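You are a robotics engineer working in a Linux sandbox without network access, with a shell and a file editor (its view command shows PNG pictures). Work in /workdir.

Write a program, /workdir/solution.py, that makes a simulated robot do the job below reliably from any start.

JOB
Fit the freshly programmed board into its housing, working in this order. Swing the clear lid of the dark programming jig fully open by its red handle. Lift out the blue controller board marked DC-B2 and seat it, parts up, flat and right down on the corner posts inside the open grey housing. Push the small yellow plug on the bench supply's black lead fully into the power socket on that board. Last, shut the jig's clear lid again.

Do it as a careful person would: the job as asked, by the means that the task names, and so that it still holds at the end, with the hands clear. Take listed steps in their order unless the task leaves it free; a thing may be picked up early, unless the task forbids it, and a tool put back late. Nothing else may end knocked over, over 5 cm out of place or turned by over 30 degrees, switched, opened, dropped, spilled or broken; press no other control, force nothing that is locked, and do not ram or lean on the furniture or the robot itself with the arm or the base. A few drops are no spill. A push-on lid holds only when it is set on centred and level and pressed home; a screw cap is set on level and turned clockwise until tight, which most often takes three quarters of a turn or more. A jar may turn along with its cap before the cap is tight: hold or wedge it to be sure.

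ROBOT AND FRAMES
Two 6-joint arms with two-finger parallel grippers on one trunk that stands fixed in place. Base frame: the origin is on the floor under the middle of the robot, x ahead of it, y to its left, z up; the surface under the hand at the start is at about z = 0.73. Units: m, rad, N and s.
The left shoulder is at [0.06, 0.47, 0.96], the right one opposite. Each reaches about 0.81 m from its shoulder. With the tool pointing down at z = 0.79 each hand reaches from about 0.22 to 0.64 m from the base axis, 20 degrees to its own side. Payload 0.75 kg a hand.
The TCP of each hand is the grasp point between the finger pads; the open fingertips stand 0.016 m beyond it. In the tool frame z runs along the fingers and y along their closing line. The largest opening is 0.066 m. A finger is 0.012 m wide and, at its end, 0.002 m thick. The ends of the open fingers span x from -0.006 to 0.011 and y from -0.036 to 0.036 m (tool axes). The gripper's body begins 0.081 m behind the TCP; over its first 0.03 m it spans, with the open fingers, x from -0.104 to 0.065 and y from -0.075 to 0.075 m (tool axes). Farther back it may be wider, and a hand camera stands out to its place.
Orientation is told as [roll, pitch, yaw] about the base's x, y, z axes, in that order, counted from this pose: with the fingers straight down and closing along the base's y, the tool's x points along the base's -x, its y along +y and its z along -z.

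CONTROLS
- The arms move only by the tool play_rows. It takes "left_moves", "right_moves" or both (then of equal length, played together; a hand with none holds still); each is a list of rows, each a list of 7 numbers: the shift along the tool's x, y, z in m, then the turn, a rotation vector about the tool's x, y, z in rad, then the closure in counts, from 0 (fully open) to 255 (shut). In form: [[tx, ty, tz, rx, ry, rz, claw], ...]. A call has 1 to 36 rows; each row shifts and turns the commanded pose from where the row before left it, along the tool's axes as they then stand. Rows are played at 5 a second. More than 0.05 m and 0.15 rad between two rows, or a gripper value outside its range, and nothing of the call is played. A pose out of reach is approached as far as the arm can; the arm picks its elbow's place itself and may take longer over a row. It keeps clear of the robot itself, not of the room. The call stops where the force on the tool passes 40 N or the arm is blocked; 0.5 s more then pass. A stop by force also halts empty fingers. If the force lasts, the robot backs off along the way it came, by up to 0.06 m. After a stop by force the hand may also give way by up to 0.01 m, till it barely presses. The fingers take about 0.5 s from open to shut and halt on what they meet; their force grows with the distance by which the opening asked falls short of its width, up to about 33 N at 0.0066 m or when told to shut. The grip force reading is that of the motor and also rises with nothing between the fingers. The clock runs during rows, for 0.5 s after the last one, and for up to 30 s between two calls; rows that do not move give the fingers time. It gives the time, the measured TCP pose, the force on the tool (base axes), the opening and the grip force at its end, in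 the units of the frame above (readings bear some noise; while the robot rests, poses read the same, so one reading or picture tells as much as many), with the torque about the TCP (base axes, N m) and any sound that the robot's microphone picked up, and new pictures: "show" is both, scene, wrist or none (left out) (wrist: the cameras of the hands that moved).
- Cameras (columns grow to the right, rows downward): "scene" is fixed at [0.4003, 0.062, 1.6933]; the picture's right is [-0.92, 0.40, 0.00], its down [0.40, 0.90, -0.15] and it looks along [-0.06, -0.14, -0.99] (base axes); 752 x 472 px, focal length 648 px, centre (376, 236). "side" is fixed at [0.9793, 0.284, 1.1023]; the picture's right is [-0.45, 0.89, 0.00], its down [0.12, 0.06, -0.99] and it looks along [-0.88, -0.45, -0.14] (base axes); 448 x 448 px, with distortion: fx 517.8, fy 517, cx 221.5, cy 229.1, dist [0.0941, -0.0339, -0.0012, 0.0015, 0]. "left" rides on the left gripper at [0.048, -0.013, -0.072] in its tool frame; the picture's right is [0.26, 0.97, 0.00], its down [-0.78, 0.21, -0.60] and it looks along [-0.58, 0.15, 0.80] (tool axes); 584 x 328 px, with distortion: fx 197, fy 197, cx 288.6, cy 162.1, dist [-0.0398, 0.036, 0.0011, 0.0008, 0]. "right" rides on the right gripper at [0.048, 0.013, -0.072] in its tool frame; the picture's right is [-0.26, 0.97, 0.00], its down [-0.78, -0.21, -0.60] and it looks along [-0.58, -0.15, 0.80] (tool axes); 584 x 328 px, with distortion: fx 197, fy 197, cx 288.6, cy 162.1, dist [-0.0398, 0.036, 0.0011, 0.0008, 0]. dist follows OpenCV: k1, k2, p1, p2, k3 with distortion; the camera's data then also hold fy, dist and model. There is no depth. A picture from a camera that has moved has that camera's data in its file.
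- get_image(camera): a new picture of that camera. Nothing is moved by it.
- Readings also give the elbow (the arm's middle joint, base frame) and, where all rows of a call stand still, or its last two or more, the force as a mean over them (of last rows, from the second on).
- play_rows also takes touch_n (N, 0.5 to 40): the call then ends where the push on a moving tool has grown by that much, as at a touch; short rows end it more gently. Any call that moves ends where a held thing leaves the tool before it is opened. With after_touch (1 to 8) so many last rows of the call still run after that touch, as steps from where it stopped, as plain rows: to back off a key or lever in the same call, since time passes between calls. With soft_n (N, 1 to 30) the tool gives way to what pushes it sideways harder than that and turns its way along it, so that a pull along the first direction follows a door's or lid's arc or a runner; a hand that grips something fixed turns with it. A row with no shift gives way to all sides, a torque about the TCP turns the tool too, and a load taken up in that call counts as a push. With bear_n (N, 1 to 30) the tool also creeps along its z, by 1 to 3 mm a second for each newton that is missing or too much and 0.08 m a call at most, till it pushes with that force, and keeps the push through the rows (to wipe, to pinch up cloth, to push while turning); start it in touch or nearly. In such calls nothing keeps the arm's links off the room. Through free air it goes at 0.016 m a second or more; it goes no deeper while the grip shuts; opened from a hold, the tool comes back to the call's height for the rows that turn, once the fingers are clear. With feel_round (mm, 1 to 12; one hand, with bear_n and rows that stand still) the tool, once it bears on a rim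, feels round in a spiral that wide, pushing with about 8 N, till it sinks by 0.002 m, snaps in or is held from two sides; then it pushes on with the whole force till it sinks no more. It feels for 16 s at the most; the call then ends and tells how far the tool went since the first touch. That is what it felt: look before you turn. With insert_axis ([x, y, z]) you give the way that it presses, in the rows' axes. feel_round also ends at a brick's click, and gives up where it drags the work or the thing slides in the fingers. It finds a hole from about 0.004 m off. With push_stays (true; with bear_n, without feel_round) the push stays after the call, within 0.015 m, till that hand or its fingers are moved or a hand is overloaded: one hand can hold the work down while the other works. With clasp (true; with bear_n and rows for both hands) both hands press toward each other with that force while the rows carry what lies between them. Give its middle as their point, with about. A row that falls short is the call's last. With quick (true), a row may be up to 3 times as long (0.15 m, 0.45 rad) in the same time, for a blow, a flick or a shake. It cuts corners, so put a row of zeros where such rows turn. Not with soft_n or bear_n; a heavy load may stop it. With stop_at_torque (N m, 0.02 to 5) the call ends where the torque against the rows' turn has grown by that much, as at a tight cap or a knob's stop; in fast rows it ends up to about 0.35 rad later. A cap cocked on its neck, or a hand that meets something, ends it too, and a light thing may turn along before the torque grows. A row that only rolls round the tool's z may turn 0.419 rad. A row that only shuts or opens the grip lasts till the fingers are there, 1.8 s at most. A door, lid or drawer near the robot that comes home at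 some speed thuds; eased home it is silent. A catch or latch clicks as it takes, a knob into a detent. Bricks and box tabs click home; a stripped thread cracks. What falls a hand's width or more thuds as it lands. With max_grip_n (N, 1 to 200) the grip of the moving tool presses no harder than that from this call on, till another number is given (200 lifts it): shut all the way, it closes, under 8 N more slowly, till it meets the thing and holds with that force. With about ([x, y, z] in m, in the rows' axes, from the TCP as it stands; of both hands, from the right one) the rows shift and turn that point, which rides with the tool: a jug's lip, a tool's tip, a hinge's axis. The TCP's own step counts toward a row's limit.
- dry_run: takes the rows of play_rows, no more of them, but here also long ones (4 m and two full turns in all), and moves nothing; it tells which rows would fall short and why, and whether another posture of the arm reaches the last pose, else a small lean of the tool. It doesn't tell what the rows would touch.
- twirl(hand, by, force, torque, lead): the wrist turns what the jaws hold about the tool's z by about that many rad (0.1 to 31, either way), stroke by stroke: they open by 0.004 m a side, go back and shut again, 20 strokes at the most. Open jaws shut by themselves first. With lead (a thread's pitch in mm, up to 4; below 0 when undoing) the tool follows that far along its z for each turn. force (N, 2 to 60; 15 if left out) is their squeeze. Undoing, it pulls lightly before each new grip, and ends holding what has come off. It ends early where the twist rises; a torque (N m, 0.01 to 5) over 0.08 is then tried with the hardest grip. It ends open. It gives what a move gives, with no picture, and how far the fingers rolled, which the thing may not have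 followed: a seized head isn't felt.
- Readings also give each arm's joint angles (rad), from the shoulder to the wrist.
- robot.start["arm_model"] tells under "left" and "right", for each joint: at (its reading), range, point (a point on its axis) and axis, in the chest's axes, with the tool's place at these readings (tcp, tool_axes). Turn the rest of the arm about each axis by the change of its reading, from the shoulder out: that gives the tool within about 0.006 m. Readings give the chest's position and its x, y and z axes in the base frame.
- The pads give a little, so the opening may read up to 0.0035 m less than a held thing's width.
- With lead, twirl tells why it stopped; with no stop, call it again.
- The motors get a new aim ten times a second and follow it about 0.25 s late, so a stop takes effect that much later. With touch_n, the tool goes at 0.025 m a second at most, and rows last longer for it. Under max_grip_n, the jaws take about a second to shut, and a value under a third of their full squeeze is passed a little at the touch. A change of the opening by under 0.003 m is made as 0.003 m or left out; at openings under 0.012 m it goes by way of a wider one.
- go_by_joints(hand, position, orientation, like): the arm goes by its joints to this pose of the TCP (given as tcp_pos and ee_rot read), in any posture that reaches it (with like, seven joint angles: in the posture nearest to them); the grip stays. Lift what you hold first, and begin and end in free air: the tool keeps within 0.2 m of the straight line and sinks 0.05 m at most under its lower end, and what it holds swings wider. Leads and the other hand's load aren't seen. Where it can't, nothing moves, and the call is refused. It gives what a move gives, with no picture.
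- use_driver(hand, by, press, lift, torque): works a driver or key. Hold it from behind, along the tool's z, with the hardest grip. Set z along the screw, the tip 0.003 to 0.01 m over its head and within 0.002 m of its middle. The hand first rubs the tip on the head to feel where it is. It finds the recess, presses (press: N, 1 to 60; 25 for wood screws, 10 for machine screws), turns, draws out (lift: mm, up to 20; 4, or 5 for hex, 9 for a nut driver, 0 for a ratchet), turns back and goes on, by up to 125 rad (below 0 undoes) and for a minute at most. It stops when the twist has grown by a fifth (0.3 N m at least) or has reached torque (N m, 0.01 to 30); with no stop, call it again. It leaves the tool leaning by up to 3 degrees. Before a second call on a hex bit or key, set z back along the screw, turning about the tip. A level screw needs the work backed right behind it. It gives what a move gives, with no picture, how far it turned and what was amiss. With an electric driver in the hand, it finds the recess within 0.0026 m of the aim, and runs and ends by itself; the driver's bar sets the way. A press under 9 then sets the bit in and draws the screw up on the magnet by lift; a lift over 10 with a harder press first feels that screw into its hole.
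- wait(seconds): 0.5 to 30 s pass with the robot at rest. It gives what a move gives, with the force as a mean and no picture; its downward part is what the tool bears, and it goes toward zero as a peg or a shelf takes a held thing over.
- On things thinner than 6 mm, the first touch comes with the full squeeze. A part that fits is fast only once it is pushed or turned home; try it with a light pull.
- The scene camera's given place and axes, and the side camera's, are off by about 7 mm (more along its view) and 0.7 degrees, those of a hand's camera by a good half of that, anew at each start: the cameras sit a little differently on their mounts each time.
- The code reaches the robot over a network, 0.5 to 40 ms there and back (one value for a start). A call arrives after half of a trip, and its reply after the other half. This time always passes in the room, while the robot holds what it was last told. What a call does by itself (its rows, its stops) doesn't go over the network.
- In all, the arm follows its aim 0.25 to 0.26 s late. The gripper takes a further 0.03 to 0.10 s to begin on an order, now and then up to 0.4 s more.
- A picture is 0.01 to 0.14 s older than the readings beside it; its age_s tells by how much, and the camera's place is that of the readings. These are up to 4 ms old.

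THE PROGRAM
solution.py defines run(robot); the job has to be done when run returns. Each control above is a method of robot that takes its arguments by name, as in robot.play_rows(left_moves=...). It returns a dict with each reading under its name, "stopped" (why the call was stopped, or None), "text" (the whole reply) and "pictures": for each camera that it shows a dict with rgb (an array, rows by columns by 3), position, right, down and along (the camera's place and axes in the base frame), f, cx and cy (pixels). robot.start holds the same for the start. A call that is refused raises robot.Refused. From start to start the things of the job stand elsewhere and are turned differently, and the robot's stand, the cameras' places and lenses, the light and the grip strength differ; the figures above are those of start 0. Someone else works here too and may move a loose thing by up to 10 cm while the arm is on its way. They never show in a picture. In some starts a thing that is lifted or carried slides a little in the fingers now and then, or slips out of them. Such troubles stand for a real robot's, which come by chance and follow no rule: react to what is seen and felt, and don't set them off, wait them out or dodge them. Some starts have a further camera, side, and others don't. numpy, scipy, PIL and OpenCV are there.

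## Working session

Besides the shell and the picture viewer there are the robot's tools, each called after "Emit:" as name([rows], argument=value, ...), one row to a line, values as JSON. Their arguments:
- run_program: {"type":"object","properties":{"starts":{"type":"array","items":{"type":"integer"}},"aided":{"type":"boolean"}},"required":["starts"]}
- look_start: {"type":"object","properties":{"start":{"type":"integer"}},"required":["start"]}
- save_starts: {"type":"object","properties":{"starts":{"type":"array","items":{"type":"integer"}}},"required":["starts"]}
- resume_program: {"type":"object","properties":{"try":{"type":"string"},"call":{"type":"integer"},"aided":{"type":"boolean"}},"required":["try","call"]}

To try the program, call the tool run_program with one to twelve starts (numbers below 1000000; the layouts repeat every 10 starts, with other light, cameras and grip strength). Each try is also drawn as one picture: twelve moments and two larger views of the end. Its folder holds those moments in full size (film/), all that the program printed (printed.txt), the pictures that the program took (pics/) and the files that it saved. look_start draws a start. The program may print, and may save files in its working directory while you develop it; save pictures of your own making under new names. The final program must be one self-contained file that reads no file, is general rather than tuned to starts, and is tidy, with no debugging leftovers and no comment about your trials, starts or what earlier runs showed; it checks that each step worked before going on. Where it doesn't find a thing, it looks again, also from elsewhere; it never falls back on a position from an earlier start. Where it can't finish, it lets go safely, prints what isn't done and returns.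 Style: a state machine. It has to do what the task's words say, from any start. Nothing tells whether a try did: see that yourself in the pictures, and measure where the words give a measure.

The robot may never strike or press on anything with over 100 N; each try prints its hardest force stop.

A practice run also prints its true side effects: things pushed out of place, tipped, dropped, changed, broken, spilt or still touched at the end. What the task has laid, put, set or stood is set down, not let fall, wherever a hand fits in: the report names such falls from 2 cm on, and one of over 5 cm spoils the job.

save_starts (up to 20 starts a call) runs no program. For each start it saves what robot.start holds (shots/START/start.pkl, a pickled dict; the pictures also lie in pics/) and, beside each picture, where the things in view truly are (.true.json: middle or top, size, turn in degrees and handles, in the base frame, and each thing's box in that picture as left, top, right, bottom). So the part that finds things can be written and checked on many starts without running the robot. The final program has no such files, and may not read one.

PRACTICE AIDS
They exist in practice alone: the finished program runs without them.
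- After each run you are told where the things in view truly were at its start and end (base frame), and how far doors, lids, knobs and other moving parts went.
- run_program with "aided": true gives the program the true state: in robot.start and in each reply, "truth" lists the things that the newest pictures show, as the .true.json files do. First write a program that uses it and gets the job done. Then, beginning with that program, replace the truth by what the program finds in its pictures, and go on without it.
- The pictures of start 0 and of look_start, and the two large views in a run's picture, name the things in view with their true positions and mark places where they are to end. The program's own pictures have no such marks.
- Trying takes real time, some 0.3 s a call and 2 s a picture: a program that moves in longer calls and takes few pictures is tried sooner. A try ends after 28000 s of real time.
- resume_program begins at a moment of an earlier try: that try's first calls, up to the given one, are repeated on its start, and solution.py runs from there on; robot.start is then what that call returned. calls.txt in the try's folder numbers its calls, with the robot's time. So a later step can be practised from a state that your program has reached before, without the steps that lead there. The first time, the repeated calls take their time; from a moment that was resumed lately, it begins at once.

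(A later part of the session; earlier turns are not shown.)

View /workdir/view/a.png

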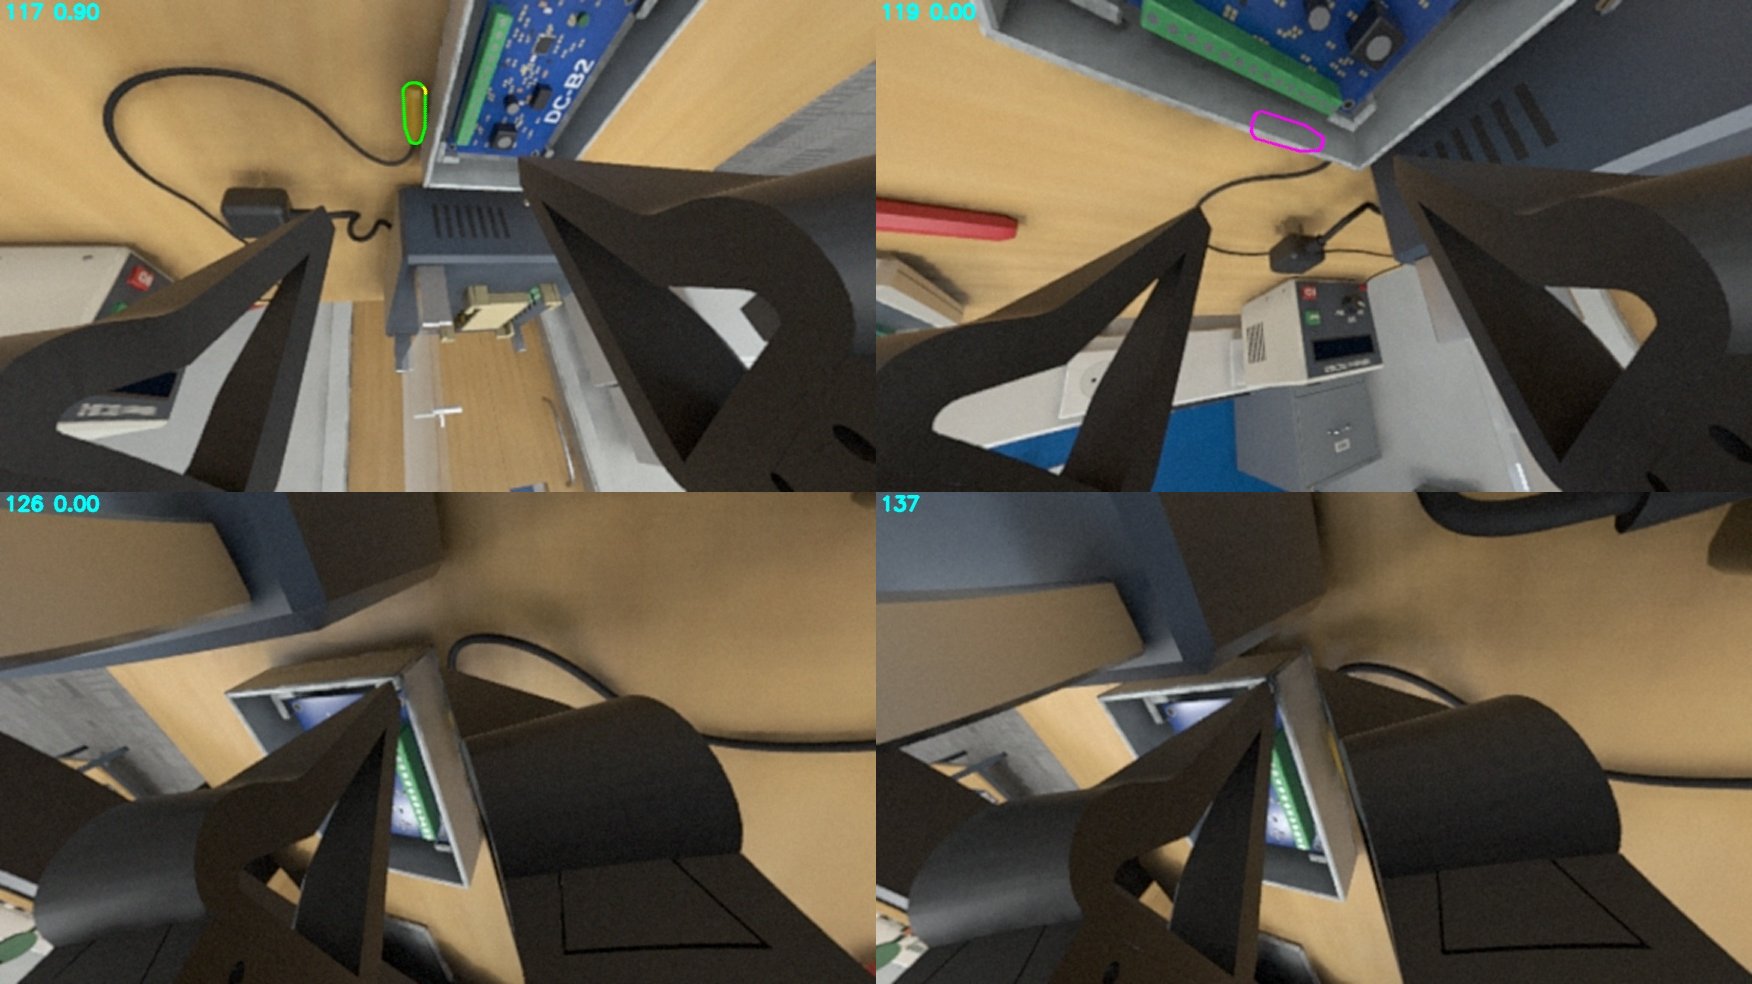

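```bash
cd /workdir && ls && wc -l src/* && cat dev/build.sh && nproc
```

```text
__pycache__
dev
pics
runs
shots
solution.py
src
start0
view
   92 src/10_geometry.py
  291 src/20_vision.py
  215 src/30_models.py
  258 src/40_arm.py
  716 src/50_job.py
 1572 total
#!/bin/bash
# build.sh final | build.sh '{"stop":..., "resume":...}'
cd /workdir
if [ "$1" = final ]; then cat src/*.py > solution.py; else
cat src/*.py dev/exp.py dev/tail.py > solution.py
python3 - "$1" <<'P'
import json,sys
c=dict(log=True,states="start survey open_lid check_open find_board take_board seat_board refind_housing put_board_back check_board find_plug study_plug stand_plug put_plug_back take_plug aim_plug feel_socket refind_socket push_plug check_plug shut_lid check_shut finish give_up exp exp2".split()); c.update(json.loads(sys.argv[1] or '{}')); json.dump(c,open('dev/cfg.json','w'))
P
fi
python3 -m py_compile solution.py
2
```

```bash
cd /workdir && cat src/10_geometry.py src/20_vision.py
```

```text
"""Moves the programmed board from its jig into its housing, plugs the supply lead in and shuts the jig."""
from collections import Counter
from contextlib import suppress
from functools import cache

import cv2
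import numpy as np
from scipy import ndimage
from scipy.spatial.transform import Rotation

DEG = np.pi / 180
EX, EY, UP = np.eye(3)
TABLE = 0.73


# ---------------------------------------------------------------- geometry

def unit(v):
    v = np.asarray(v, float)
    return v / np.maximum(np.linalg.norm(v, axis=-1, keepdims=True), 1e-12)


def turn(vector):
    return Rotation.from_rotvec(vector).as_matrix()


def turn_vector(matrix):
    return Rotation.from_matrix(matrix).as_rotvec()


def square(matrix):
    """The nearest true rotation."""
    return Rotation.from_matrix(matrix).as_matrix()


def pose(rotation, place):
    T = np.eye(4)
    T[:3, :3], T[:3, 3] = rotation, place
    return T


def inverse(T):
    return np.linalg.inv(T)


def carry(T, points):
    return np.asarray(points, float) @ T[:3, :3].T + T[:3, 3]


def shifted(T, offset):
    return pose(T[:3, :3], T[:3, 3] + offset)


def offset(T, step):
    """The pose moved along its own axes."""
    return pose(T[:3, :3], carry(T, step))


def swing(point, vector):
    """The motion that turns by a rotation vector about a point."""
    R = turn(vector)
    return pose(R, point - R @ np.asarray(point, float))


def level(place, yaw):
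    return pose(turn(UP * yaw), place)


def yaw_of(T):
    return np.arctan2(T[1, 0], T[0, 0])


def wrap(angle):
    return (angle + np.pi) % (2 * np.pi) - np.pi


def tool(place, heading, lean, roll=0.0):
    """Tool pose whose fingers lean from straight down toward a heading (degrees)."""
    R = turn(UP * heading * DEG) @ turn(EX * roll * DEG) @ turn(-EY * lean * DEG)
    return pose(R @ np.diag([-1.0, 1.0, -1.0]), place)


def between(A, B, step, angle):
    """Evenly spaced poses from A (left out) to B."""
    w, d = turn_vector(A[:3, :3].T @ B[:3, :3]), B[:3, 3] - A[:3, 3]
    n = max(1, int(np.ceil(max(np.linalg.norm(d) / step, np.linalg.norm(w) / angle))))
    return [pose(A[:3, :3] @ turn(w * k / n), A[:3, 3] + d * k / n) for k in range(1, n + 1)]


def grid(*axes):
    return np.stack(np.meshgrid(*axes, indexing="ij"), -1).reshape(-1, len(axes))


# ---------------------------------------------------------------- pictures

class View:
    """One picture with its lens and the camera's pose in the room."""

    def __init__(self, picture):
        self.rgb = np.asarray(picture["rgb"], np.float32)
        axes = np.array([picture["right"], picture["down"], picture["along"]], float).T
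        self.pose = pose(square(axes), picture["position"])
        self.focal = np.array([picture["f"], picture.get("fy", picture["f"])], float)
        self.centre = np.array([picture["cx"], picture["cy"]], float)
        self.dist = np.array(picture.get("dist", np.zeros(5)), float)
        self.free = np.ones(self.rgb.shape[:2], np.float32)
        self.free[:2] = self.free[-2:] = self.free[:, :2] = self.free[:, -2:] = 0

    def project(self, points):
        """Pixels of points that are given in the camera's frame."""
        points = np.asarray(points, float)
        x, y = np.moveaxis(np.clip(points[..., :2] / np.maximum(points[..., 2:], 1e-4), -4, 4), -1, 0)
        k1, k2, p1, p2, k3 = self.dist
        r = np.minimum(x * x + y * y, 3.5)
        gain = 1 + r * (k1 + r * (k2 + r * k3))
        bent = [x * gain + 2 * p1 * x * y + p2 * (r + 2 * x * x),
                y * gain + 2 * p2 * x * y + p1 * (r + 2 * y * y)]
        return np.stack(bent, -1) * self.focal + self.centre

    def ray(self, pixels):
        """Directions in the room in which these pixels look."""
        pixels = np.asarray(pixels, float)
        flat = (pixels - self.centre) / self.focal
        for _ in range(20):
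            rays = np.concatenate([flat, np.ones(flat.shape[:-1] + (1,))], -1)
            flat = flat + 0.7 * (pixels - self.project(rays)) / self.focal
        return unit(rays) @ self.pose[:3, :3].T

    def pixels(self, points):
        """Pixels of points that are given in the room's frame."""
        return self.project(carry(inverse(self.pose), points))

    def meet(self, pixel, height):
        """The point at a height that a pixel looks at."""
        ray = self.ray(pixel)
        return self.pose[:3, 3] + ray * (height - self.pose[2, 3]) / min(ray[2], -0.02)

    def logs(self, blur=0.8):
        return np.log(cv2.GaussianBlur(self.rgb, (0, 0), blur) + 12)

    def cover(self, corners, margin=2):
        """Marks the hull of these points in the room as hiding what lies behind it."""
        hull = cv2.convexHull(np.round(self.pixels(corners)).astype(np.int32))
        cv2.fillPoly(self.free, [hull], 0)
        cv2.polylines(self.free, [hull], True, 0, 2 * margin + 1)


def sample(image, pixels):
    """Values of an image at pixels of any array shape."""
    flat = np.asarray(pixels, np.float32).reshape(-1, 2)
    table = np.pad(flat, ((0, -len(flat) % 512), (0, 0))).reshape(-1, 512, 2)
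    values = cv2.remap(image, table, None, cv2.INTER_LINEAR, borderMode=cv2.BORDER_REPLICATE)
    return values.reshape((-1,) + image.shape[2:])[:len(flat)].reshape(pixels.shape[:-1] + image.shape[2:])


class Shape:
    """A thing as the colour edges that it shows and the boxes that may hide them."""

    def __init__(self, spacing=0.003):
        self.spacing, self.rows, self.boxes, self.outline = spacing, [], [], []

    def edge(self, a, b, inward, tone, face=(0, 0, 0), width=0.0, outline=False):
        """Toward `inward` the colour changes by `tone`.

        With a width it is a stripe of that tone, or a round rod if it has no `inward`.
        """
        a, b = np.array(a, float), np.array(b, float)
        n = max(2, int(round(np.linalg.norm(b - a) / self.spacing)))
        for share in (np.arange(n) + 0.5) / n:
            self.rows.append([*(a + share * (b - a)), *unit(b - a), *inward, *face, *tone, width])
        if outline:
            self.outline.append((a, b, np.array(inward, float), np.array(tone, float)))

    def rectangle(self, xs, ys, z, tone, trim=0.001, walls=False, sides="lrbf", **options):
        (x0, x1), (y0, y1) = xs, ys
        edges = {"l": ((x0, y0 + trim, z), (x0, y1 - trim, z), EX),
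                 "r": ((x1, y0 + trim, z), (x1, y1 - trim, z), -EX),
                 "b": ((x0 + trim, y0, z), (x1 - trim, y0, z), EY),
                 "f": ((x0 + trim, y1, z), (x1 - trim, y1, z), -EY)}
        for a, b, inward in (edges[side] for side in sides):
            if walls:
                self.edge(a, b, inward + walls * UP, tone, -walls * inward, **options)
            else:
                self.edge(a, b, inward, tone, UP, **options)

    def box(self, xs, ys, zs):
        self.boxes.append(np.array([xs, ys, zs], float).T)

    def add(self, other, lift, gain=1.0):
        """Takes in another shape, raised by `lift`, whose colours show `gain` times weaker."""
        rise = UP * lift
        self.rows += [[*(row[:3] + rise), *row[3:12], *(gain * np.array(row[12:15])), row[15]] for row in other.rows]
        self.outline += [(a + rise, b + rise, inward, gain * tone) for a, b, inward, tone in other.outline]
        self.boxes += [box + rise for box in other.boxes]
        return self

    def visible(self, view, M):
        """The rows that the camera sees with the shape at M in its frame."""
        rows = np.array(self.rows)
        sight = inverse(M)[:3, 3] - rows[:, :3]
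        facing = np.sum(unit(sight) * rows[:, 9:12], 1)
        seen = (facing > 0.03) | ~rows[:, 9:12].any(1)
        for box in self.boxes:
            ends = (box[:, None] - rows[:, :3]) / np.where(abs(sight) < 1e-9, 1e-9, sight)
            enter, leave = ends.min(0).max(1), ends.max(0).min(1)
            seen &= (leave - np.maximum(enter, 0)) * np.linalg.norm(sight, axis=1) < 0.0007
        points = carry(M, rows[:, :3])
        return rows[seen & (points[:, 2] > 0.01) & (sample(view.free, view.project(points)) > 0.99)]


def edge_profiles(view, rows, M, reach):
    """How well each edge point matches the picture at offsets across the edge."""
    def seen_at(offset):
        return view.project(carry(M, rows[:, :3] + offset))

    pixels = seen_at(0)
    along = unit(seen_at(1e-4 * rows[:, 3:6]) - pixels)
    across = along[:, ::-1] * [1, -1]
    rod = unit(np.cross(rows[:, 3:6], inverse(M)[:3, 3] - rows[:, :3]))
    inward = np.where(rows[:, 6:9].any(1, keepdims=True), rows[:, 6:9], rod)
    scale = np.sum((seen_at(1e-4 * inward) - pixels) * across, 1) / 1e-4
    across = across * np.where(scale < 0, -1, 1)[:, None]
    steps = np.arange(-reach - 13, reach + 14)
    line = pixels[:, None] + steps[:, None] * across[:, None]
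    colours = sum(sample(view.rgb, line + k * along[:, None]) for k in (-1.2, 0, 1.2)) / 3
    mean = ndimage.gaussian_filter1d(colours, 4.0, 1) + 12
    change = 4 * ndimage.gaussian_filter1d(colours, 1.1, 1, order=1)
    stripe = np.clip(np.round(0.3 * rows[:, 15] * abs(scale)), 1, 7) * (rows[:, 15] > 0)
    for size in np.unique(stripe[stripe > 0]):
        bend = ndimage.gaussian_filter1d(colours[stripe == size], size + 0.2, 1, order=2, truncate=6)
        change[stripe == size] = -3 * (size + 0.2) ** 2 * bend
    match = np.einsum("nsc,nc->ns", change / mean, rows[:, 12:15]) * (sample(view.free, line) > 0.99)
    return pixels, across, match[:, 12:-12]


def edge_matches(view, shape, T, reach):
    """For each visible edge point: its place, the nearest matching edge and that one's strength."""
    M = inverse(view.pose) @ T
    rows = shape.visible(view, M)
    if len(rows) < 4:
        return None
    pixels, across, match = edge_profiles(view, rows, M, reach)
    offsets = np.arange(-reach, reach + 1)
    left, middle, right = match[:, :-2], match[:, 1:-1], match[:, 2:]
    merit = np.tanh(0.5 * middle) * ((middle >= left) & (middle > right)) * np.exp(-0.3 * (offsets / reach) ** 2)
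    best = np.arange(len(rows)), merit.argmax(1)
    bend = np.maximum(2 * middle[best] - left[best] - right[best], 1e-6)
    found = offsets[best[1]] + np.clip(0.5 * (right[best] - left[best]) / bend, -0.5, 0.5)
    strength = np.clip(1.5 * middle[best] - 0.5, 0, 1) * (merit[best] > 0)

    def misses(trial):
        seen = view.project(carry(inverse(view.pose) @ trial, rows[:, :3]))
        return found - np.sum((seen - pixels) * across, 1)

    return misses, strength


def track(views, shape, T, spread, reaches=(10, 6, 4, 3, 2), prior=None):
    """Fits the shape's pose to the edges in the pictures.

    `spread` gives the expected shift and turn from the prior, along the shape's own axes.
    Returns the pose and the share of the visible edge points that match.
    """
    prior = T if prior is None else prior
    firm = 1 / np.asarray(spread, float) ** 2
    for reach in reaches:
        matches = [match for view in views if (match := edge_matches(view, shape, T, reach))]
        if not matches:
            return T, 0.0
        strength = np.concatenate([weights for _, weights in matches])
        for _ in range(3):
            miss, *nudged = (np.concatenate([misses(T @ pose(turn(e[3:]), e[:3])) for misses, _ in matches])
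                             for e in 1e-5 * np.eye(7, 6, -1))
            J = (miss - np.array(nudged)).T / 1e-5
            weight = strength / (1 + (miss / (0.3 * reach)) ** 2) ** 2 / (0.5 + 0.3 * reach) ** 2
            off = inverse(T) @ prior
            pull = np.r_[off[:3, 3], turn_vector(off[:3, :3])]
            step = np.linalg.solve(J.T * weight @ J + np.diag(firm), J.T @ (weight * miss) + firm * pull)
            T = T @ pose(turn(step[3:]), step[:3])
    return T, float(np.sum(strength * np.exp(-0.5 * (miss / 1.2) ** 2)) / max(len(miss), 30))


def search(view, shape, middle, reach, yaws, keep=5, cell=0.0025):
    """Level poses around `middle` at which the shape's outline best matches the picture."""
    size = max(np.abs(np.r_[a[:2], b[:2]]).max() for a, b, _, _ in shape.outline)
    inner, border = int(reach / cell), int(size / cell) + 2
    axis = np.arange(-inner - border, inner + border + 1) * cell
    plane = grid(axis, axis, [0]).reshape(len(axis), -1, 3)
    logs, found = view.logs(), []
    for yaw in yaws:
        frame = level(middle, yaw)
        total, length, planes = 0.0, 0, {}
        for a, b, inward, tone in shape.outline:
            if a[2] not in planes:
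                pixels = view.pixels(carry(frame, plane + UP * a[2]))
                planes[a[2]] = sample(logs, pixels), sample(view.free, pixels) > 0.99
            colours, free = planes[a[2]]
            k = int(abs(inward[1]) > abs(inward[0]))
            tones = colours @ tone.astype(np.float32) * np.float32(np.sign(inward[k]))
            change = np.clip(np.roll(tones, -1, k) - np.roll(tones, 1, k), 0, 1)
            change *= np.roll(free, -1, k) & np.roll(free, 1, k)
            n = max(1, int(np.linalg.norm(b - a) / cell))
            change = ndimage.uniform_filter1d(ndimage.maximum_filter1d(change, 2, k), n, 1 - k)
            i, j = border + np.round((a + b)[:2] / 2 / cell).astype(int)
            total = total + n * change[i:i + 2 * inner + 1, j:j + 2 * inner + 1]
            length += n
        total = ndimage.gaussian_filter(total / length, 0.7)
        peaks = np.argwhere(total == ndimage.maximum_filter(total, 9))
        for i, j in peaks[np.argsort(-total[tuple(peaks.T)])[:keep]]:
            found.append((total[i, j], level(carry(frame, [(i - inner) * cell, (j - inner) * cell, 0]), yaw)))
    best = []
    for _, T in sorted(found, key=lambda item: -item[0]):
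        if len(best) < keep and all(np.linalg.norm(T[:3, 3] - B[:3, 3]) > 0.012
                                    or abs(wrap(yaw_of(T) - yaw_of(B))) > 12 * DEG for B in best):
            best.append(T)
    return best


def find(view, shape, guess, reach, turns, spread, least):
    """The best match of a shape near a guess, also turned by these degrees, or None."""
    best, match = track([view], shape, guess, spread, (14, 10, 6, 4, 3, 2))
    if match < 0.75:
        cell, bar = 0.0025 if reach < 0.08 else 0.004, match + 0.1 * (match >= least)
        for T in search(view, shape, guess[:3, 3], reach, yaw_of(guess) + np.array(turns) * DEG, cell=cell):
            T, score = track([view], shape, T, spread, (8, 5, 4, 3, 2))
            if score > max(match, bar):
                best, match = T, score
    return best if match >= least else None


def reddest(view, choices):
    """Which of several sets of points lies on red best, and how red it is."""
    red = np.clip(view.logs(1.5) @ np.float32([1, -1.3, 0.3]) - 0.25, 0, 0.7) * view.free
    redness = sample(red, view.pixels(choices)).mean(1)
    return redness.argmax(), redness.max()


def yellow_spots(view, height):
    """Places at a height that show a small patch of a deeper yellow than the bench's."""
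    logs = view.logs(0.9)
    red, yellow = logs[..., 0] - logs[..., 1], logs[..., 1] - logs[..., 2]
    deep = yellow > np.percentile(yellow[view.free > 0], 90) + 0.2
    deep &= (red < 0.6 * yellow) & (red > 0.05 * yellow) & (view.free > 0)
    labels, count = ndimage.label(ndimage.binary_dilation(deep, iterations=2))
    spots = []
    for label in range(1, count + 1):
        pixels = np.argwhere(deep & (labels == label))[:, ::-1]
        place = view.meet(pixels.mean(0), height)
        sight = carry(inverse(view.pose), place)
        area = len(pixels) * sight[2] ** 3 / np.linalg.norm(sight) / view.focal.prod()
        if 12e-6 < area < 650e-6:
            spots.append(place)
    return spots


def darkness(view, place):
    """A function of offsets from a place: 1 where the view shows a thin dark line, about half that on
    other dark things and behind the fingers, 0 on the bench."""
    light = view.logs(0.6).mean(2)
    slack = 0.004 * view.focal[0]
    width = slack / np.linalg.norm(place - view.pose[:3, 3])
    bench = np.percentile(sample(light, view.pixels(place + grid(*[np.linspace(-0.07, 0.07, 15)] * 2, [0]))), 75)
    dark = np.clip((bench - light - 0.3) / 0.6, 0, 1)
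    thin = np.clip((ndimage.grey_closing(light, int(2 * width) | 1) - light) / 0.6, 0, 1)
    image = ndimage.maximum_filter(np.where(view.free > 0, 0.5 * dark * (1 + thin), 0.4), int(2 * slack) | 1)
    image = cv2.GaussianBlur(image.astype(np.float32), (0, 0), max(0.3 * width, slack))
    return lambda offsets: sample(image, view.pixels(place + offsets))


def trace_line(looks, start, way, floor):
    """The smooth line from a point on that stays darkest in all looks, as offsets 3 mm apart."""
    bends = grid(*[[-0.25, 0, 0.25]] * 3)
    lines, ways, scores = start[None, None], way[None], np.zeros(1)
    for _ in range(40):
        new = unit(ways[:, None] + bends)
        ends = lines[:, -1:] + 0.003 * new
        total = scores[:, None] + np.mean([np.log(0.1 + look(ends)) for look in looks], 0)
        total -= 2 * np.sum((new - ways[:, None]) ** 2, 2) + 10 * (ends[..., 2] < floor)
        order = np.argsort(-total, axis=None)
        cells = np.concatenate([ends / 0.0015, new / 0.3], 2).reshape(-1, 6)[order].round()
        best = np.unravel_index(order[np.sort(np.unique(cells, axis=0, return_index=True)[1])[:300]], total.shape)
        lines, ways, scores = np.concatenate([lines[best[0]], ends[best][:, None]], 1), new[best], total[best]
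    return lines[0]
```

```bash
cd /workdir && cat src/30_models.py src/40_arm.py
```

```text
# ---------------------------------------------------------------- what the things look like

LIGHTER = np.array([1.0, 1.0, 1.0]) / 3
BLUER = np.array([-0.75, -0.25, 1.0])
GREENER = np.array([-0.4, 1.0, -0.6])
REDDER = np.array([1.0, -0.8, -0.2])
YELLOWER = np.array([0.2, 0.8, -1.0])

# The board's frame lies on its top face: x toward the socket's end, y toward the lettering.
SOCKET = np.array([0.030, -0.002, 0.0105])
# The jig's frame lies on the table under the board: x along the hinge, y toward the handle.
JIG_TOP, NEST = 0.0705, 0.089
HINGE = np.array([0.0, -0.0806, 0.112])
HANDLE = np.array([0.0, 0.056, 0.1425])
LID_OPEN = 95
# The middle line of the handle's arch, from the middle of its bar.
ARCH = np.array([(x, 0, np.interp(abs(x), [0, 0.012, 0.022, 0.030, 0.035, 0.0395],
                                  [0, -0.0005, -0.002, -0.0053, -0.0115, -0.0275]))
                 for x in (-0.039, -0.037, -0.035, -0.03, -0.022, -0.012, 0, 0.012, 0.022, 0.03, 0.035, 0.037, 0.039)])
# The housing's frame lies on the table under its middle, x along its length.
RIM, SEAT = 0.032, 0.013
# The plug's frame lies on its axis where it is pinched, z toward the lead; its body as (z, radius).
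PLUG_PROFILE = [(-0.021, 0.0048), (-0.019, 0.0065), (0.005, 0.0065), (0.015, 0.0039)]
FOOT, TAIL = -0.021 * UP, 0.015 * UP
# How high the foot stands over the socket when they first touch, and how far the pads draw the plug as they shut.
TOUCH_GAP, DRAWN_IN = 0.0012, np.array([-0.0017, 0, 0.0024])

# Boxes that the hands keep clear of, as ranges along x, y and z of the thing's frame.
JIG_SOLIDS = [((-0.1, 0.1), (-0.1, 0.1), (0, JIG_TOP)), ((-0.095, 0.095), (-0.095, -0.07), (0, 0.118)),
              ((-0.078, -0.065), (0.054, 0.066), (0, 0.108)), ((0.065, 0.078), (0.054, 0.066), (0, 0.108))]
LID_SOLIDS = [((-0.08, 0.08), (-0.08, 0.07), (0.107, 0.116)), ((-0.055, 0.055), (-0.04, 0.04), (0.09, 0.116)),
              ((-0.045, 0.045), (0.05, 0.062), (0.11, 0.148))]
WALLS = [((-0.065, -0.0618), (-0.05, 0.05), (0, RIM)), ((0.0618, 0.065), (-0.05, 0.05), (0, RIM)),
         ((-0.065, 0.065), (-0.05, -0.0468), (0, RIM)), ((-0.065, 0.065), (0.0468, 0.05), (0, RIM))]
BOARD_CORNERS = grid([-0.05, 0.05], [-0.035, 0.035], [-0.002, 0])


def lid_pose(jig, angle):
    """Where the frame of the shut lid, which is that of the jig, has got to at an angle in degrees."""
    return jig @ swing(HINGE, EX * angle * DEG)


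def resting_plugs(place):
    """The plug's poses on the bench at a place: standing, then lying with its x axis up in each direction."""
    lying = [level([*place[:2], TABLE + 0.0065], yaw * DEG) @ swing(np.zeros(3), -EY * np.pi / 2)
             for yaw in range(0, 360, 30)]
    return [level([*place[:2], TABLE - FOOT[2]], 0)] + lying


def stands(plug):
    return plug[2, 2] > 0.9


def finger_points(points, side, opening):
    return np.asarray(points, float) * [1, side, 1] + EY * side * opening / 2


def finger_shape(opening):
    """The outline of the fingertips in the tool's frame."""
    shape = Shape(0.0012)
    near, far = np.array([0.008, 0.0007, 0.016]), np.array([-0.001, 0, 0.015])
    for side in (-1, 1):
        for a, b, inward in ((near, near + 0.03 * np.array([0.22, 0.40, -1]), (-1, -1, -1)),
                             (far, far + 0.03 * np.array([-0.37, 0.10, -1]), (1, 1, 0)),
                             (near, far, (0, 1, -1))):
            shape.edge(*finger_points([a, b], side, opening), finger_points(inward, side, 0), -5 * LIGHTER)
    return shape


def finger_hulls(opening):
    """Convex pieces that together hold the fingers, in the tool's frame."""
    blade = [(0.008, 0, 0.016), (0.008, 0.001, 0.016), (-0.001, 0, 0.015),
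             (0.021, 0.025, -0.045), (0.021, 0.005, -0.045), (-0.024, 0.005, -0.045), (-0.024, 0.025, -0.045)]
    root = [(0.020, 0.005, -0.040), (0.020, 0.030, -0.038), (0.020, 0.041, -0.046), (0.015, 0.045, -0.07),
            (0.015, 0.005, -0.07), (-0.024, 0.005, -0.045), (-0.024, 0.045, -0.07), (-0.024, 0.005, -0.07)]
    return [finger_points(piece, side, opening) for side in (-1, 1) for piece in (blade, root)]


def finger_cloud(openings):
    """Points on the outside of the fingers at these openings, in the tool's frame."""
    blade = [(x0 + share * x1, 0.001 + 0.024 * share, 0.016 - 0.061 * share)
             for share in np.linspace(0, 1, 9) for x0, x1 in ((0.008, 0.013), (0.0035, -0.005), (-0.001, -0.023))]
    return np.vstack([finger_points(blade, side, opening) for side in (-1, 1) for opening in openings])


def finger_gap(points, opening, shut_to):
    """How far points in the tool's frame stay from fingers that come in along themselves and then shut so far."""
    x, y, back = points[:, 0], abs(points[:, 1]), 0.016 - points[:, 2]
    out = np.array([-back, x - 0.008 - 0.22 * back, -x - 0.001 - 0.37 * back,
                    shut_to / 2 - y, y - opening / 2 - 0.001 - 0.4 * back])
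    return np.linalg.norm(np.maximum(out, 0), axis=0) + np.minimum(out.max(0), 0)


# Points on the gripper's body and camera, in the tool's frame.
GRIPPER_CLOUD = np.vstack([grid([-0.025, 0.025], np.linspace(-0.075, 0.075, 9), [-0.081, -0.111]),
                           grid([-0.104, -0.08, -0.055], np.linspace(-0.03, 0.03, 4), [-0.081, -0.111]),
                           grid([0.045, 0.065], np.linspace(-0.035, 0.035, 4), [-0.075, -0.105])])


def block(shape, xs, ys, zs, tone):
    """A box of one tone: its foot where a wall faces the camera, its top edge elsewhere."""
    shape.rectangle(xs, ys, zs[0], tone, walls=1)
    shape.rectangle(xs, ys, zs[1], tone, walls=-1)
    shape.box(xs, ys, zs)


def board_shape(socket=True):
    shape = Shape(0.002)
    for z, walls in ((-0.0016, 1), (0, -1)):
        shape.rectangle((-0.05, 0.05), (-0.035, 0.035), z, 3 * BLUER, 0.002, walls, "lrf", outline=not z)
    shape.edge((-0.034, -0.0255, 0), (0.034, -0.0255, 0), UP - EY, 3 * GREENER, EY)
    shape.rectangle((-0.035, 0.035), (-0.0335, -0.0255), 0.0098, 4 * GREENER, outline=True, sides="lrb")
    shape.edge((-0.034, -0.0255, 0.0098), (0.034, -0.0255, 0.0098), -EY, 4 * LIGHTER, UP, outline=True)
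    shape.box((-0.035, 0.035), (-0.0335, -0.0255), (0, 0.0098))
    if socket:
        shape.spacing = 0.0012
        x, y, z = SOCKET
        block(shape, (x - 0.0065, x + 0.0065), (y - 0.0065, y + 0.0065), (0, z), -2 * BLUER - 2 * LIGHTER)
        for angle in np.arange(8) * np.pi / 4:
            out, side = turn(UP * angle)[:, :2].T
            shape.edge(SOCKET + 0.0045 * out - 0.001 * side, SOCKET + 0.0045 * out + 0.001 * side,
                       -out, 2 * LIGHTER, UP)
    return shape


def guides(shape, z, tone):
    """The tops of the four angles that hold the board's corners."""
    for x in (-1, 1):
        for y in (-1, 1):
            shape.edge((0.054 * x, 0.026 * y, z), (0.054 * x, 0.040 * y, z), EX, tone, UP, 0.004)
            shape.edge((0.041 * x, 0.0393 * y, z), (0.055 * x, 0.0393 * y, z), EY, tone, UP, 0.004)


class HandleShape(Shape):
    """The red arch as a string of beads, whose outline depends on the view."""

    RADIUS = 0.0048

    def __init__(self):
        super().__init__()
        self.beads = np.vstack([np.linspace(a, b, int(np.linalg.norm(b - a) / 0.0015) + 1, endpoint=False)
                                for a, b in zip(ARCH, ARCH[1:])])

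    def visible(self, view, M):
        eye, angles = inverse(M)[:3, 3], np.arange(24)[:, None, None] * np.pi / 12
        sight = unit(self.beads - eye)
        side = unit(np.cross(sight, EY))
        out = np.cos(angles) * side + np.sin(angles) * np.cross(sight, side)
        points, along = (self.beads + self.RADIUS * out).reshape(-1, 3), np.cross(sight, out).reshape(-1, 3)
        gaps = np.linalg.norm(np.cross(unit(points - eye)[:, None], self.beads - eye), axis=2)
        rim = (gaps.min(1) > 0.99 * self.RADIUS) & (points[:, 2] > ARCH[0, 2] + 0.003)
        self.rows = [[*point, *tangent, *-normal, 0, 0, 0, *(2 * REDDER), 0]
                     for point, tangent, normal in zip(points[rim], along[rim], out.reshape(-1, 3)[rim])]
        return super().visible(view, M)


def jig_shape(shut):
    shape = Shape(0.005)
    xs, ys = (-0.099, 0.099), (-0.099, 0.0795)
    shape.rectangle((-0.095, 0.095), (-0.094, 0.075), 0.005, 3 * BLUER, 0.006, 1, "lrb")
    shape.rectangle(xs, ys, JIG_TOP, 2.5 * BLUER, 0.006, -1, "lrb", outline=True)
    shape.rectangle(xs, ys, JIG_TOP, 2 * BLUER - LIGHTER, 0.006, 0, "f", outline=True)
    shape.box(xs, ys, (0.02, JIG_TOP))
    shape.spacing = 0.003
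    for x in (-0.0715, 0.0715):
        shape.rectangle((x - 0.006, x + 0.006), (0.054, 0.066), 0.1075, 4 * LIGHTER)
    guides(shape, 0.093, 4 * LIGHTER)
    if shut:
        shape.add(board_shape(socket=False), NEST, 2.2)
        shape.edge(HANDLE - 0.03 * EX, HANDLE + 0.03 * EX, (0, 0, 0), 1.5 * REDDER, width=0.01)
        for side in (-1, 1):
            shape.outline += 2 * [(HANDLE + [-0.04, 0.005 * side, 0], HANDLE + [0.04, 0.005 * side, 0],
                                   -side * EY, 2 * REDDER)]
    return shape


def housing_shape(empty):
    shape = Shape(0.003)
    xs, ys = (-0.065, 0.065), (-0.05, 0.05)
    shape.rectangle(xs, ys, 0.0025, 3 * BLUER, 0.003, 1, outline=True)
    shape.rectangle(xs, ys, RIM, 3 * BLUER, 0.003, -1, outline=True)
    shape.rectangle((-0.0618, 0.0618), (-0.0468, 0.0468), RIM, -4 * LIGHTER, 0.003, outline=True)
    guides(shape, 0.0168, 6 * LIGHTER)
    if empty:
        shape.rectangle((-0.0383, 0.0383), (-0.022, 0.022), 0.0106, 6 * LIGHTER, 0.002)
    for wall in WALLS:
        shape.box(*wall)
    return shape


def seated_shape():
    """The board as far as the housing's walls let it be seen."""
    shape = board_shape()
    for xs, ys, _ in WALLS:
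        shape.box(xs, ys, (-SEAT, RIM - SEAT + 0.002))
    return shape


class PlugShape(Shape):
    """The plug's round yellow body, whose outline depends on the view."""

    def __init__(self):
        super().__init__(0.0012)
        angles = np.arange(16) * np.pi / 8
        self.skin = np.array([(r * np.cos(a), r * np.sin(a), z) for z, r in PLUG_PROFILE for a in angles])

    def visible(self, view, M):
        seen = carry(M, self.skin)
        flat = (seen[:, :2] / np.maximum(seen[:, 2:], 1e-3)).astype(np.float32)
        corners = self.skin[cv2.convexHull(flat, returnPoints=False).ravel()]
        self.rows = []
        for a, b in zip(corners, np.roll(corners, 1, 0)):
            self.edge(a, b, unit(self.skin.mean(0) - (a + b) / 2), 3 * YELLOWER)
        return super().visible(view, M)

# ---------------------------------------------------------------- the arms

class Chain:
    """The kinematics of one arm."""

    def __init__(self, start, name):
        model = start["arm_model"][name]
        chest = pose(square(np.array(start["chest axes"]).T), start["chest position"])
        self.used = [0, 1, 3, 4, 5, 6]
        self.zero = np.array(model["at"])[self.used]
        self.limits = np.array(model["range"])[self.used]
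        self.points = carry(chest, np.array(model["point"])[self.used])
        self.axes = unit(np.array(model["axis"])[self.used]) @ chest[:3, :3].T
        self.tip = chest @ pose(square(np.array(model["tool_axes"]).T), model["tcp"])
        self.shoulder = self.points[1]

    def forward(self, q):
        """The tool's pose and its Jacobian."""
        T, points, axes = np.eye(4), [], []
        for point, axis, R in zip(self.points, self.axes, turn(self.axes * (q - self.zero)[:, None])):
            points.append(carry(T, point))
            axes.append(T[:3, :3] @ axis)
            T = T @ pose(R, point - R @ point)
        T = T @ self.tip
        return T, np.vstack([np.cross(axes, T[:3, 3] - np.array(points)).T, np.array(axes).T])

    def solve(self, T, q):
        """Joint angles near q for a pose, and by how much they miss it."""
        scale = np.array([1, 1, 1, 0.2, 0.2, 0.2])
        for _ in range(60):
            now, J = self.forward(q)
            miss = scale * np.r_[T[:3, 3] - now[:3, 3], turn_vector(T[:3, :3] @ now[:3, :3].T)]
            if np.linalg.norm(miss) < 3e-5:
                break
            J = J * scale[:, None]
            step = np.linalg.solve(J.T @ J + 2e-5 * np.eye(6), J.T @ miss)
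            q = q + step * min(1, 0.3 / max(abs(step).max(), 1e-9))
            q[:3] = np.clip(q[:3], *self.limits[:3].T)
        return q, np.linalg.norm(miss)

    def posture(self, T):
        """The same for the one posture in which the wrist is bent the way that it is at the start."""
        q, miss = self.solve(T, self.zero)
        if wrap(q[4]) < 0:
            q = np.r_[q[:3], q[3] + np.pi, -q[4], q[5] + np.pi]
        return wrap(q), miss

    def strain(self, poses, reach=0.56):
        """0 for poses that the arm holds at ease; it grows near the ends of its reach and ranges."""
        worst = 0.0
        for T in poses:
            q, miss = self.posture(T)
            stretch = np.linalg.norm(T[:3, 3] - 0.2 * T[:3, 2] - self.shoulder)
            room = np.minimum(q - self.limits[:, 0], self.limits[:, 1] - q).min()
            worst = max(worst, 1000 * miss + max(0, (stretch - reach) / 0.02) ** 2
                        + max(0, (0.25 - room) / 0.1) ** 2 + max(0, (0.5 - q[4]) / 0.15) ** 2)
        return worst


class Hand:
    """One arm with its gripper and camera.

    Poses are true ones: what the camera has shown of the readings' error is allowed for. The
    joints are soft and stick, so each is led by its friction band and by the load it is to bear.
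    """

    # Small rolls make the robot solve for its joints anew, which it skips for a pose that is nearly met.
    NUDGES = (0.03, -0.03, 0.03, -0.03, 0.014, -0.014, 0.014, 0)
    STIFFNESS = np.array([50.0, 130.0, 230.0, 10.4, 37.0, 10.4])
    WIDEST = 0.066

    def __init__(self, robot, name):
        self.robot, self.name, self.reply, self.other = robot, name, robot.start, None
        self.chain = Chain(robot.start, name)
        self.command, self.claw = self.read, 0
        self.friction = np.array([[0, -9, 2, 0, -3, 0], [2, 20, 4.5, 0.5, 1, 0.5]], float).T * 1e-3
        self.doubt = np.array([np.diag([0.005, 0.0005 + 0.1 * band]) ** 2 for band in self.friction[:, 1]])
        self.twist, self.shift, self.heard = np.eye(3), np.zeros(3), ""
        self.mount, self.mount_match = None, 0.0

    @property
    def read(self):
        R = Rotation.from_euler("xyz", self.reply[self.name + "_ee_rot"]).as_matrix()
        return pose(R @ np.diag([-1.0, 1.0, -1.0]), self.reply[self.name + "_tcp_pos"])

    @property
    def pose(self):
        return pose(self.twist @ self.read[:3, :3], self.read[:3, 3] + self.shift)

    @property
    def place(self):
        return self.pose[:3, 3]

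    @property
    def heading(self):
        return np.arctan2(-self.pose[0, 1], self.pose[1, 1]) / DEG

    @property
    def joints(self):
        return self.chain.solve(self.read, np.array(self.reply[self.name + "_joint angles"])[self.chain.used])[0]

    @property
    def opening(self):
        return self.reply[self.name + "_width"]

    @property
    def holds(self):
        return self.claw == 255 and self.opening > 0.004

    def as_read(self, T):
        return pose(self.twist.T @ T[:3, :3], T[:3, 3] - self.shift)

    def near(self, T, within):
        miss = inverse(self.pose) @ T
        return np.linalg.norm(miss[:3, 3]) < within and np.linalg.norm(turn_vector(miss[:3, :3])) < 12 * within

    def call(self, control, **arguments):
        """After a stop, the commanded poses of both hands are the measured ones."""
        reply = control(**arguments)
        self.heard += str(reply.get("heard", ""))
        for hand in (self, self.other):
            hand.reply = reply
            if reply["stopped"]:
                hand.command = hand.read

    def play(self, commands):
        """Sends these commanded poses as rows. Returns False if the call was stopped."""
        path = [self.command]
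        for T in commands:
            path += between(path[-1], T, 0.048, 0.145)
        for first in range(1, len(path), 36):
            steps = [inverse(A) @ B for A, B in zip(path[first - 1:], path[first:first + 36])]
            rows = [[*map(float, D[:3, 3]), *map(float, turn_vector(D[:3, :3])), self.claw] for D in steps]
            self.call(self.robot.play_rows, **{self.name + "_moves": rows})
            if self.reply["stopped"]:
                return False
            if "out of reach" in self.reply["text"]:
                self.command_where_it_stands()
                return False
            self.command = path[first + len(rows) - 1]
        return True

    def command_where_it_stands(self):
        """Makes the commanded pose a known one again after a row has fallen short."""
        self.command = self.read
        with suppress(self.robot.Refused):
            self.call(self.robot.go_by_joints, hand=self.name, position=self.reply[self.name + "_tcp_pos"],
                      orientation=self.reply[self.name + "_ee_rot"], like=self.reply[self.name + "_joint angles"])

    def follow(self, poses, force=None, fine=False):
        """Goes through the poses: in free air, or against something with a force."""
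        q = first = self.joints
        rest, way = q.copy(), np.zeros(6)
        aim = self.chain.solve(self.command, q)[0]
        sag, band = self.friction.T
        aims = []
        for T in poses:
            q = self.chain.solve(self.as_read(T), q)[0]
            load = 0 if force is None else self.chain.forward(q)[1][:3].T @ force / self.STIFFNESS
            moves = (abs(q - rest) > 0.0004) | (force is not None)
            way = np.where(moves, np.clip((q - rest + load) / 0.0004, -1, 1), way)
            if not aims:
                aims.append(np.where(moves, rest + sag + load + 0.8 * way * band, aim))
            aim = np.where(moves, q + sag + load + way * band, aim)
            rest = np.where(moves, q, rest)
            aims.append(aim)
        aims += [aim + [0, 0, 0, 0, 0, roll] for roll in (self.NUDGES if fine else [0])]
        done = self.play([self.chain.forward(c)[0] for c in aims + [aim]])
        if done and force is None:
            self.learn(aim - self.joints, way, abs(self.joints - first).max(), 0.0012 if fine else 0.005)
        return done

    def learn(self, lags, ways, travel, noise):
        """A Kalman step on each joint's sag and friction band, from how far it stayed behind its aim."""
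        for friction, doubt, lag, way in zip(self.friction, self.doubt, lags, ways):
            doubt[0, 0] += (0.0005 + 0.01 * travel) ** 2
            if way:
                h = np.array([1, way])
                gain = doubt @ h / (h @ doubt @ h + (noise + 0.005 * travel) ** 2)
                friction += gain * np.clip(lag - h @ friction, -0.015, 0.015)
                doubt -= np.outer(gain, h @ doubt)
        self.friction = np.clip(self.friction, [-0.04, 0], [0.04, 0.03])

    def line(self, places, step):
        """Poses from here through these places to a last pose.

        The tool turns as if the joints turned evenly, so the wrist never has to straighten.
        """
        corners = np.array([self.place, *places[:-1], places[-1][:3, 3]])
        first, last = self.joints, self.chain.posture(self.as_read(places[-1]))[0]
        along = np.r_[0, np.cumsum(np.linalg.norm(np.diff(corners, axis=0), axis=1) + 1e-9)]
        count = int(max(along[-1] / step, abs(last - first).max() / 0.12)) + 1
        return [pose(self.twist @ self.chain.forward(first + share * (last - first))[0][:3, :3],
                     [np.interp(share * along[-1], along, axis) for axis in corners.T])
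                for share in np.arange(1, count + 1) / count]

    def move(self, T, step=0.02, **options):
        return self.follow(self.line([T], step), **options)

    def settle(self, T, within, tries=4):
        """Moves until the hand is that near to the pose. Returns False if it stays well off."""
        for _ in range(tries):
            if not self.near(T, within):
                self.move(T, 0.015, fine=True)
        return self.near(T, within + 0.004)

    def press(self, T, force):
        return self.follow([T] * 2, -force * UP)

    def relax(self):
        """Takes the load off the joints where the hand stands."""
        self.play([self.chain.forward(self.joints + self.friction[:, 0])[0]] * 2)

    def grip(self, opening):
        claw = int(round(255 * (1 - opening / self.WIDEST)))
        if claw != self.claw:
            self.claw = claw
            self.play([self.command] * 5)

    def calibrate(self, picture):
        """Finds the camera's place on the hand from where it sees the fingertips."""
        view = View(picture)
        given = inverse(self.read) @ view.pose
        view.pose = np.eye(4)
        for reach in (20, 30, 12):
            M, match = track([view], finger_shape(self.opening), inverse(given), [0.005] * 3 + [0.004] * 3,
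                             (reach, 14, 10, 6, 4, 3, 2))
            if self.mount is None or match > self.mount_match:
                self.mount, self.mount_match = inverse(M), match

    def view(self):
        picture = self.robot.get_image(camera=self.name)["pictures"][self.name]
        if self.mount_match < 0.8 and self.opening > 0.06:
            self.calibrate(picture)
        view = View(picture)
        view.pose = self.pose @ self.mount
        for hull in finger_hulls(self.opening):
            view.cover(carry(self.pose, hull))
        return view

    def agree(self, view, seen, known):
        """Corrects the hand's pose, and with it the view's, by a thing whose pose is known.

        What is too much for an error of the hand is the thing's own move: returns its pose.
        """
        R = square(known[:3, :3] @ seen[:3, :3].T)
        if abs(yaw_of(R @ self.twist)) > 8 * DEG:
            R = turn(-UP * yaw_of(R)) @ R
        place = self.place + R @ (seen[:3, 3] - self.place)
        error = known[:3, 3] - place
        if np.linalg.norm((self.shift + error)[:2]) > 0.03:
            error[:2] = 0
        self.twist, self.shift = R @ self.twist, self.shift + error
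        view.pose = self.pose @ self.mount
        return pose(R @ seen[:3, :3], place + error)
```

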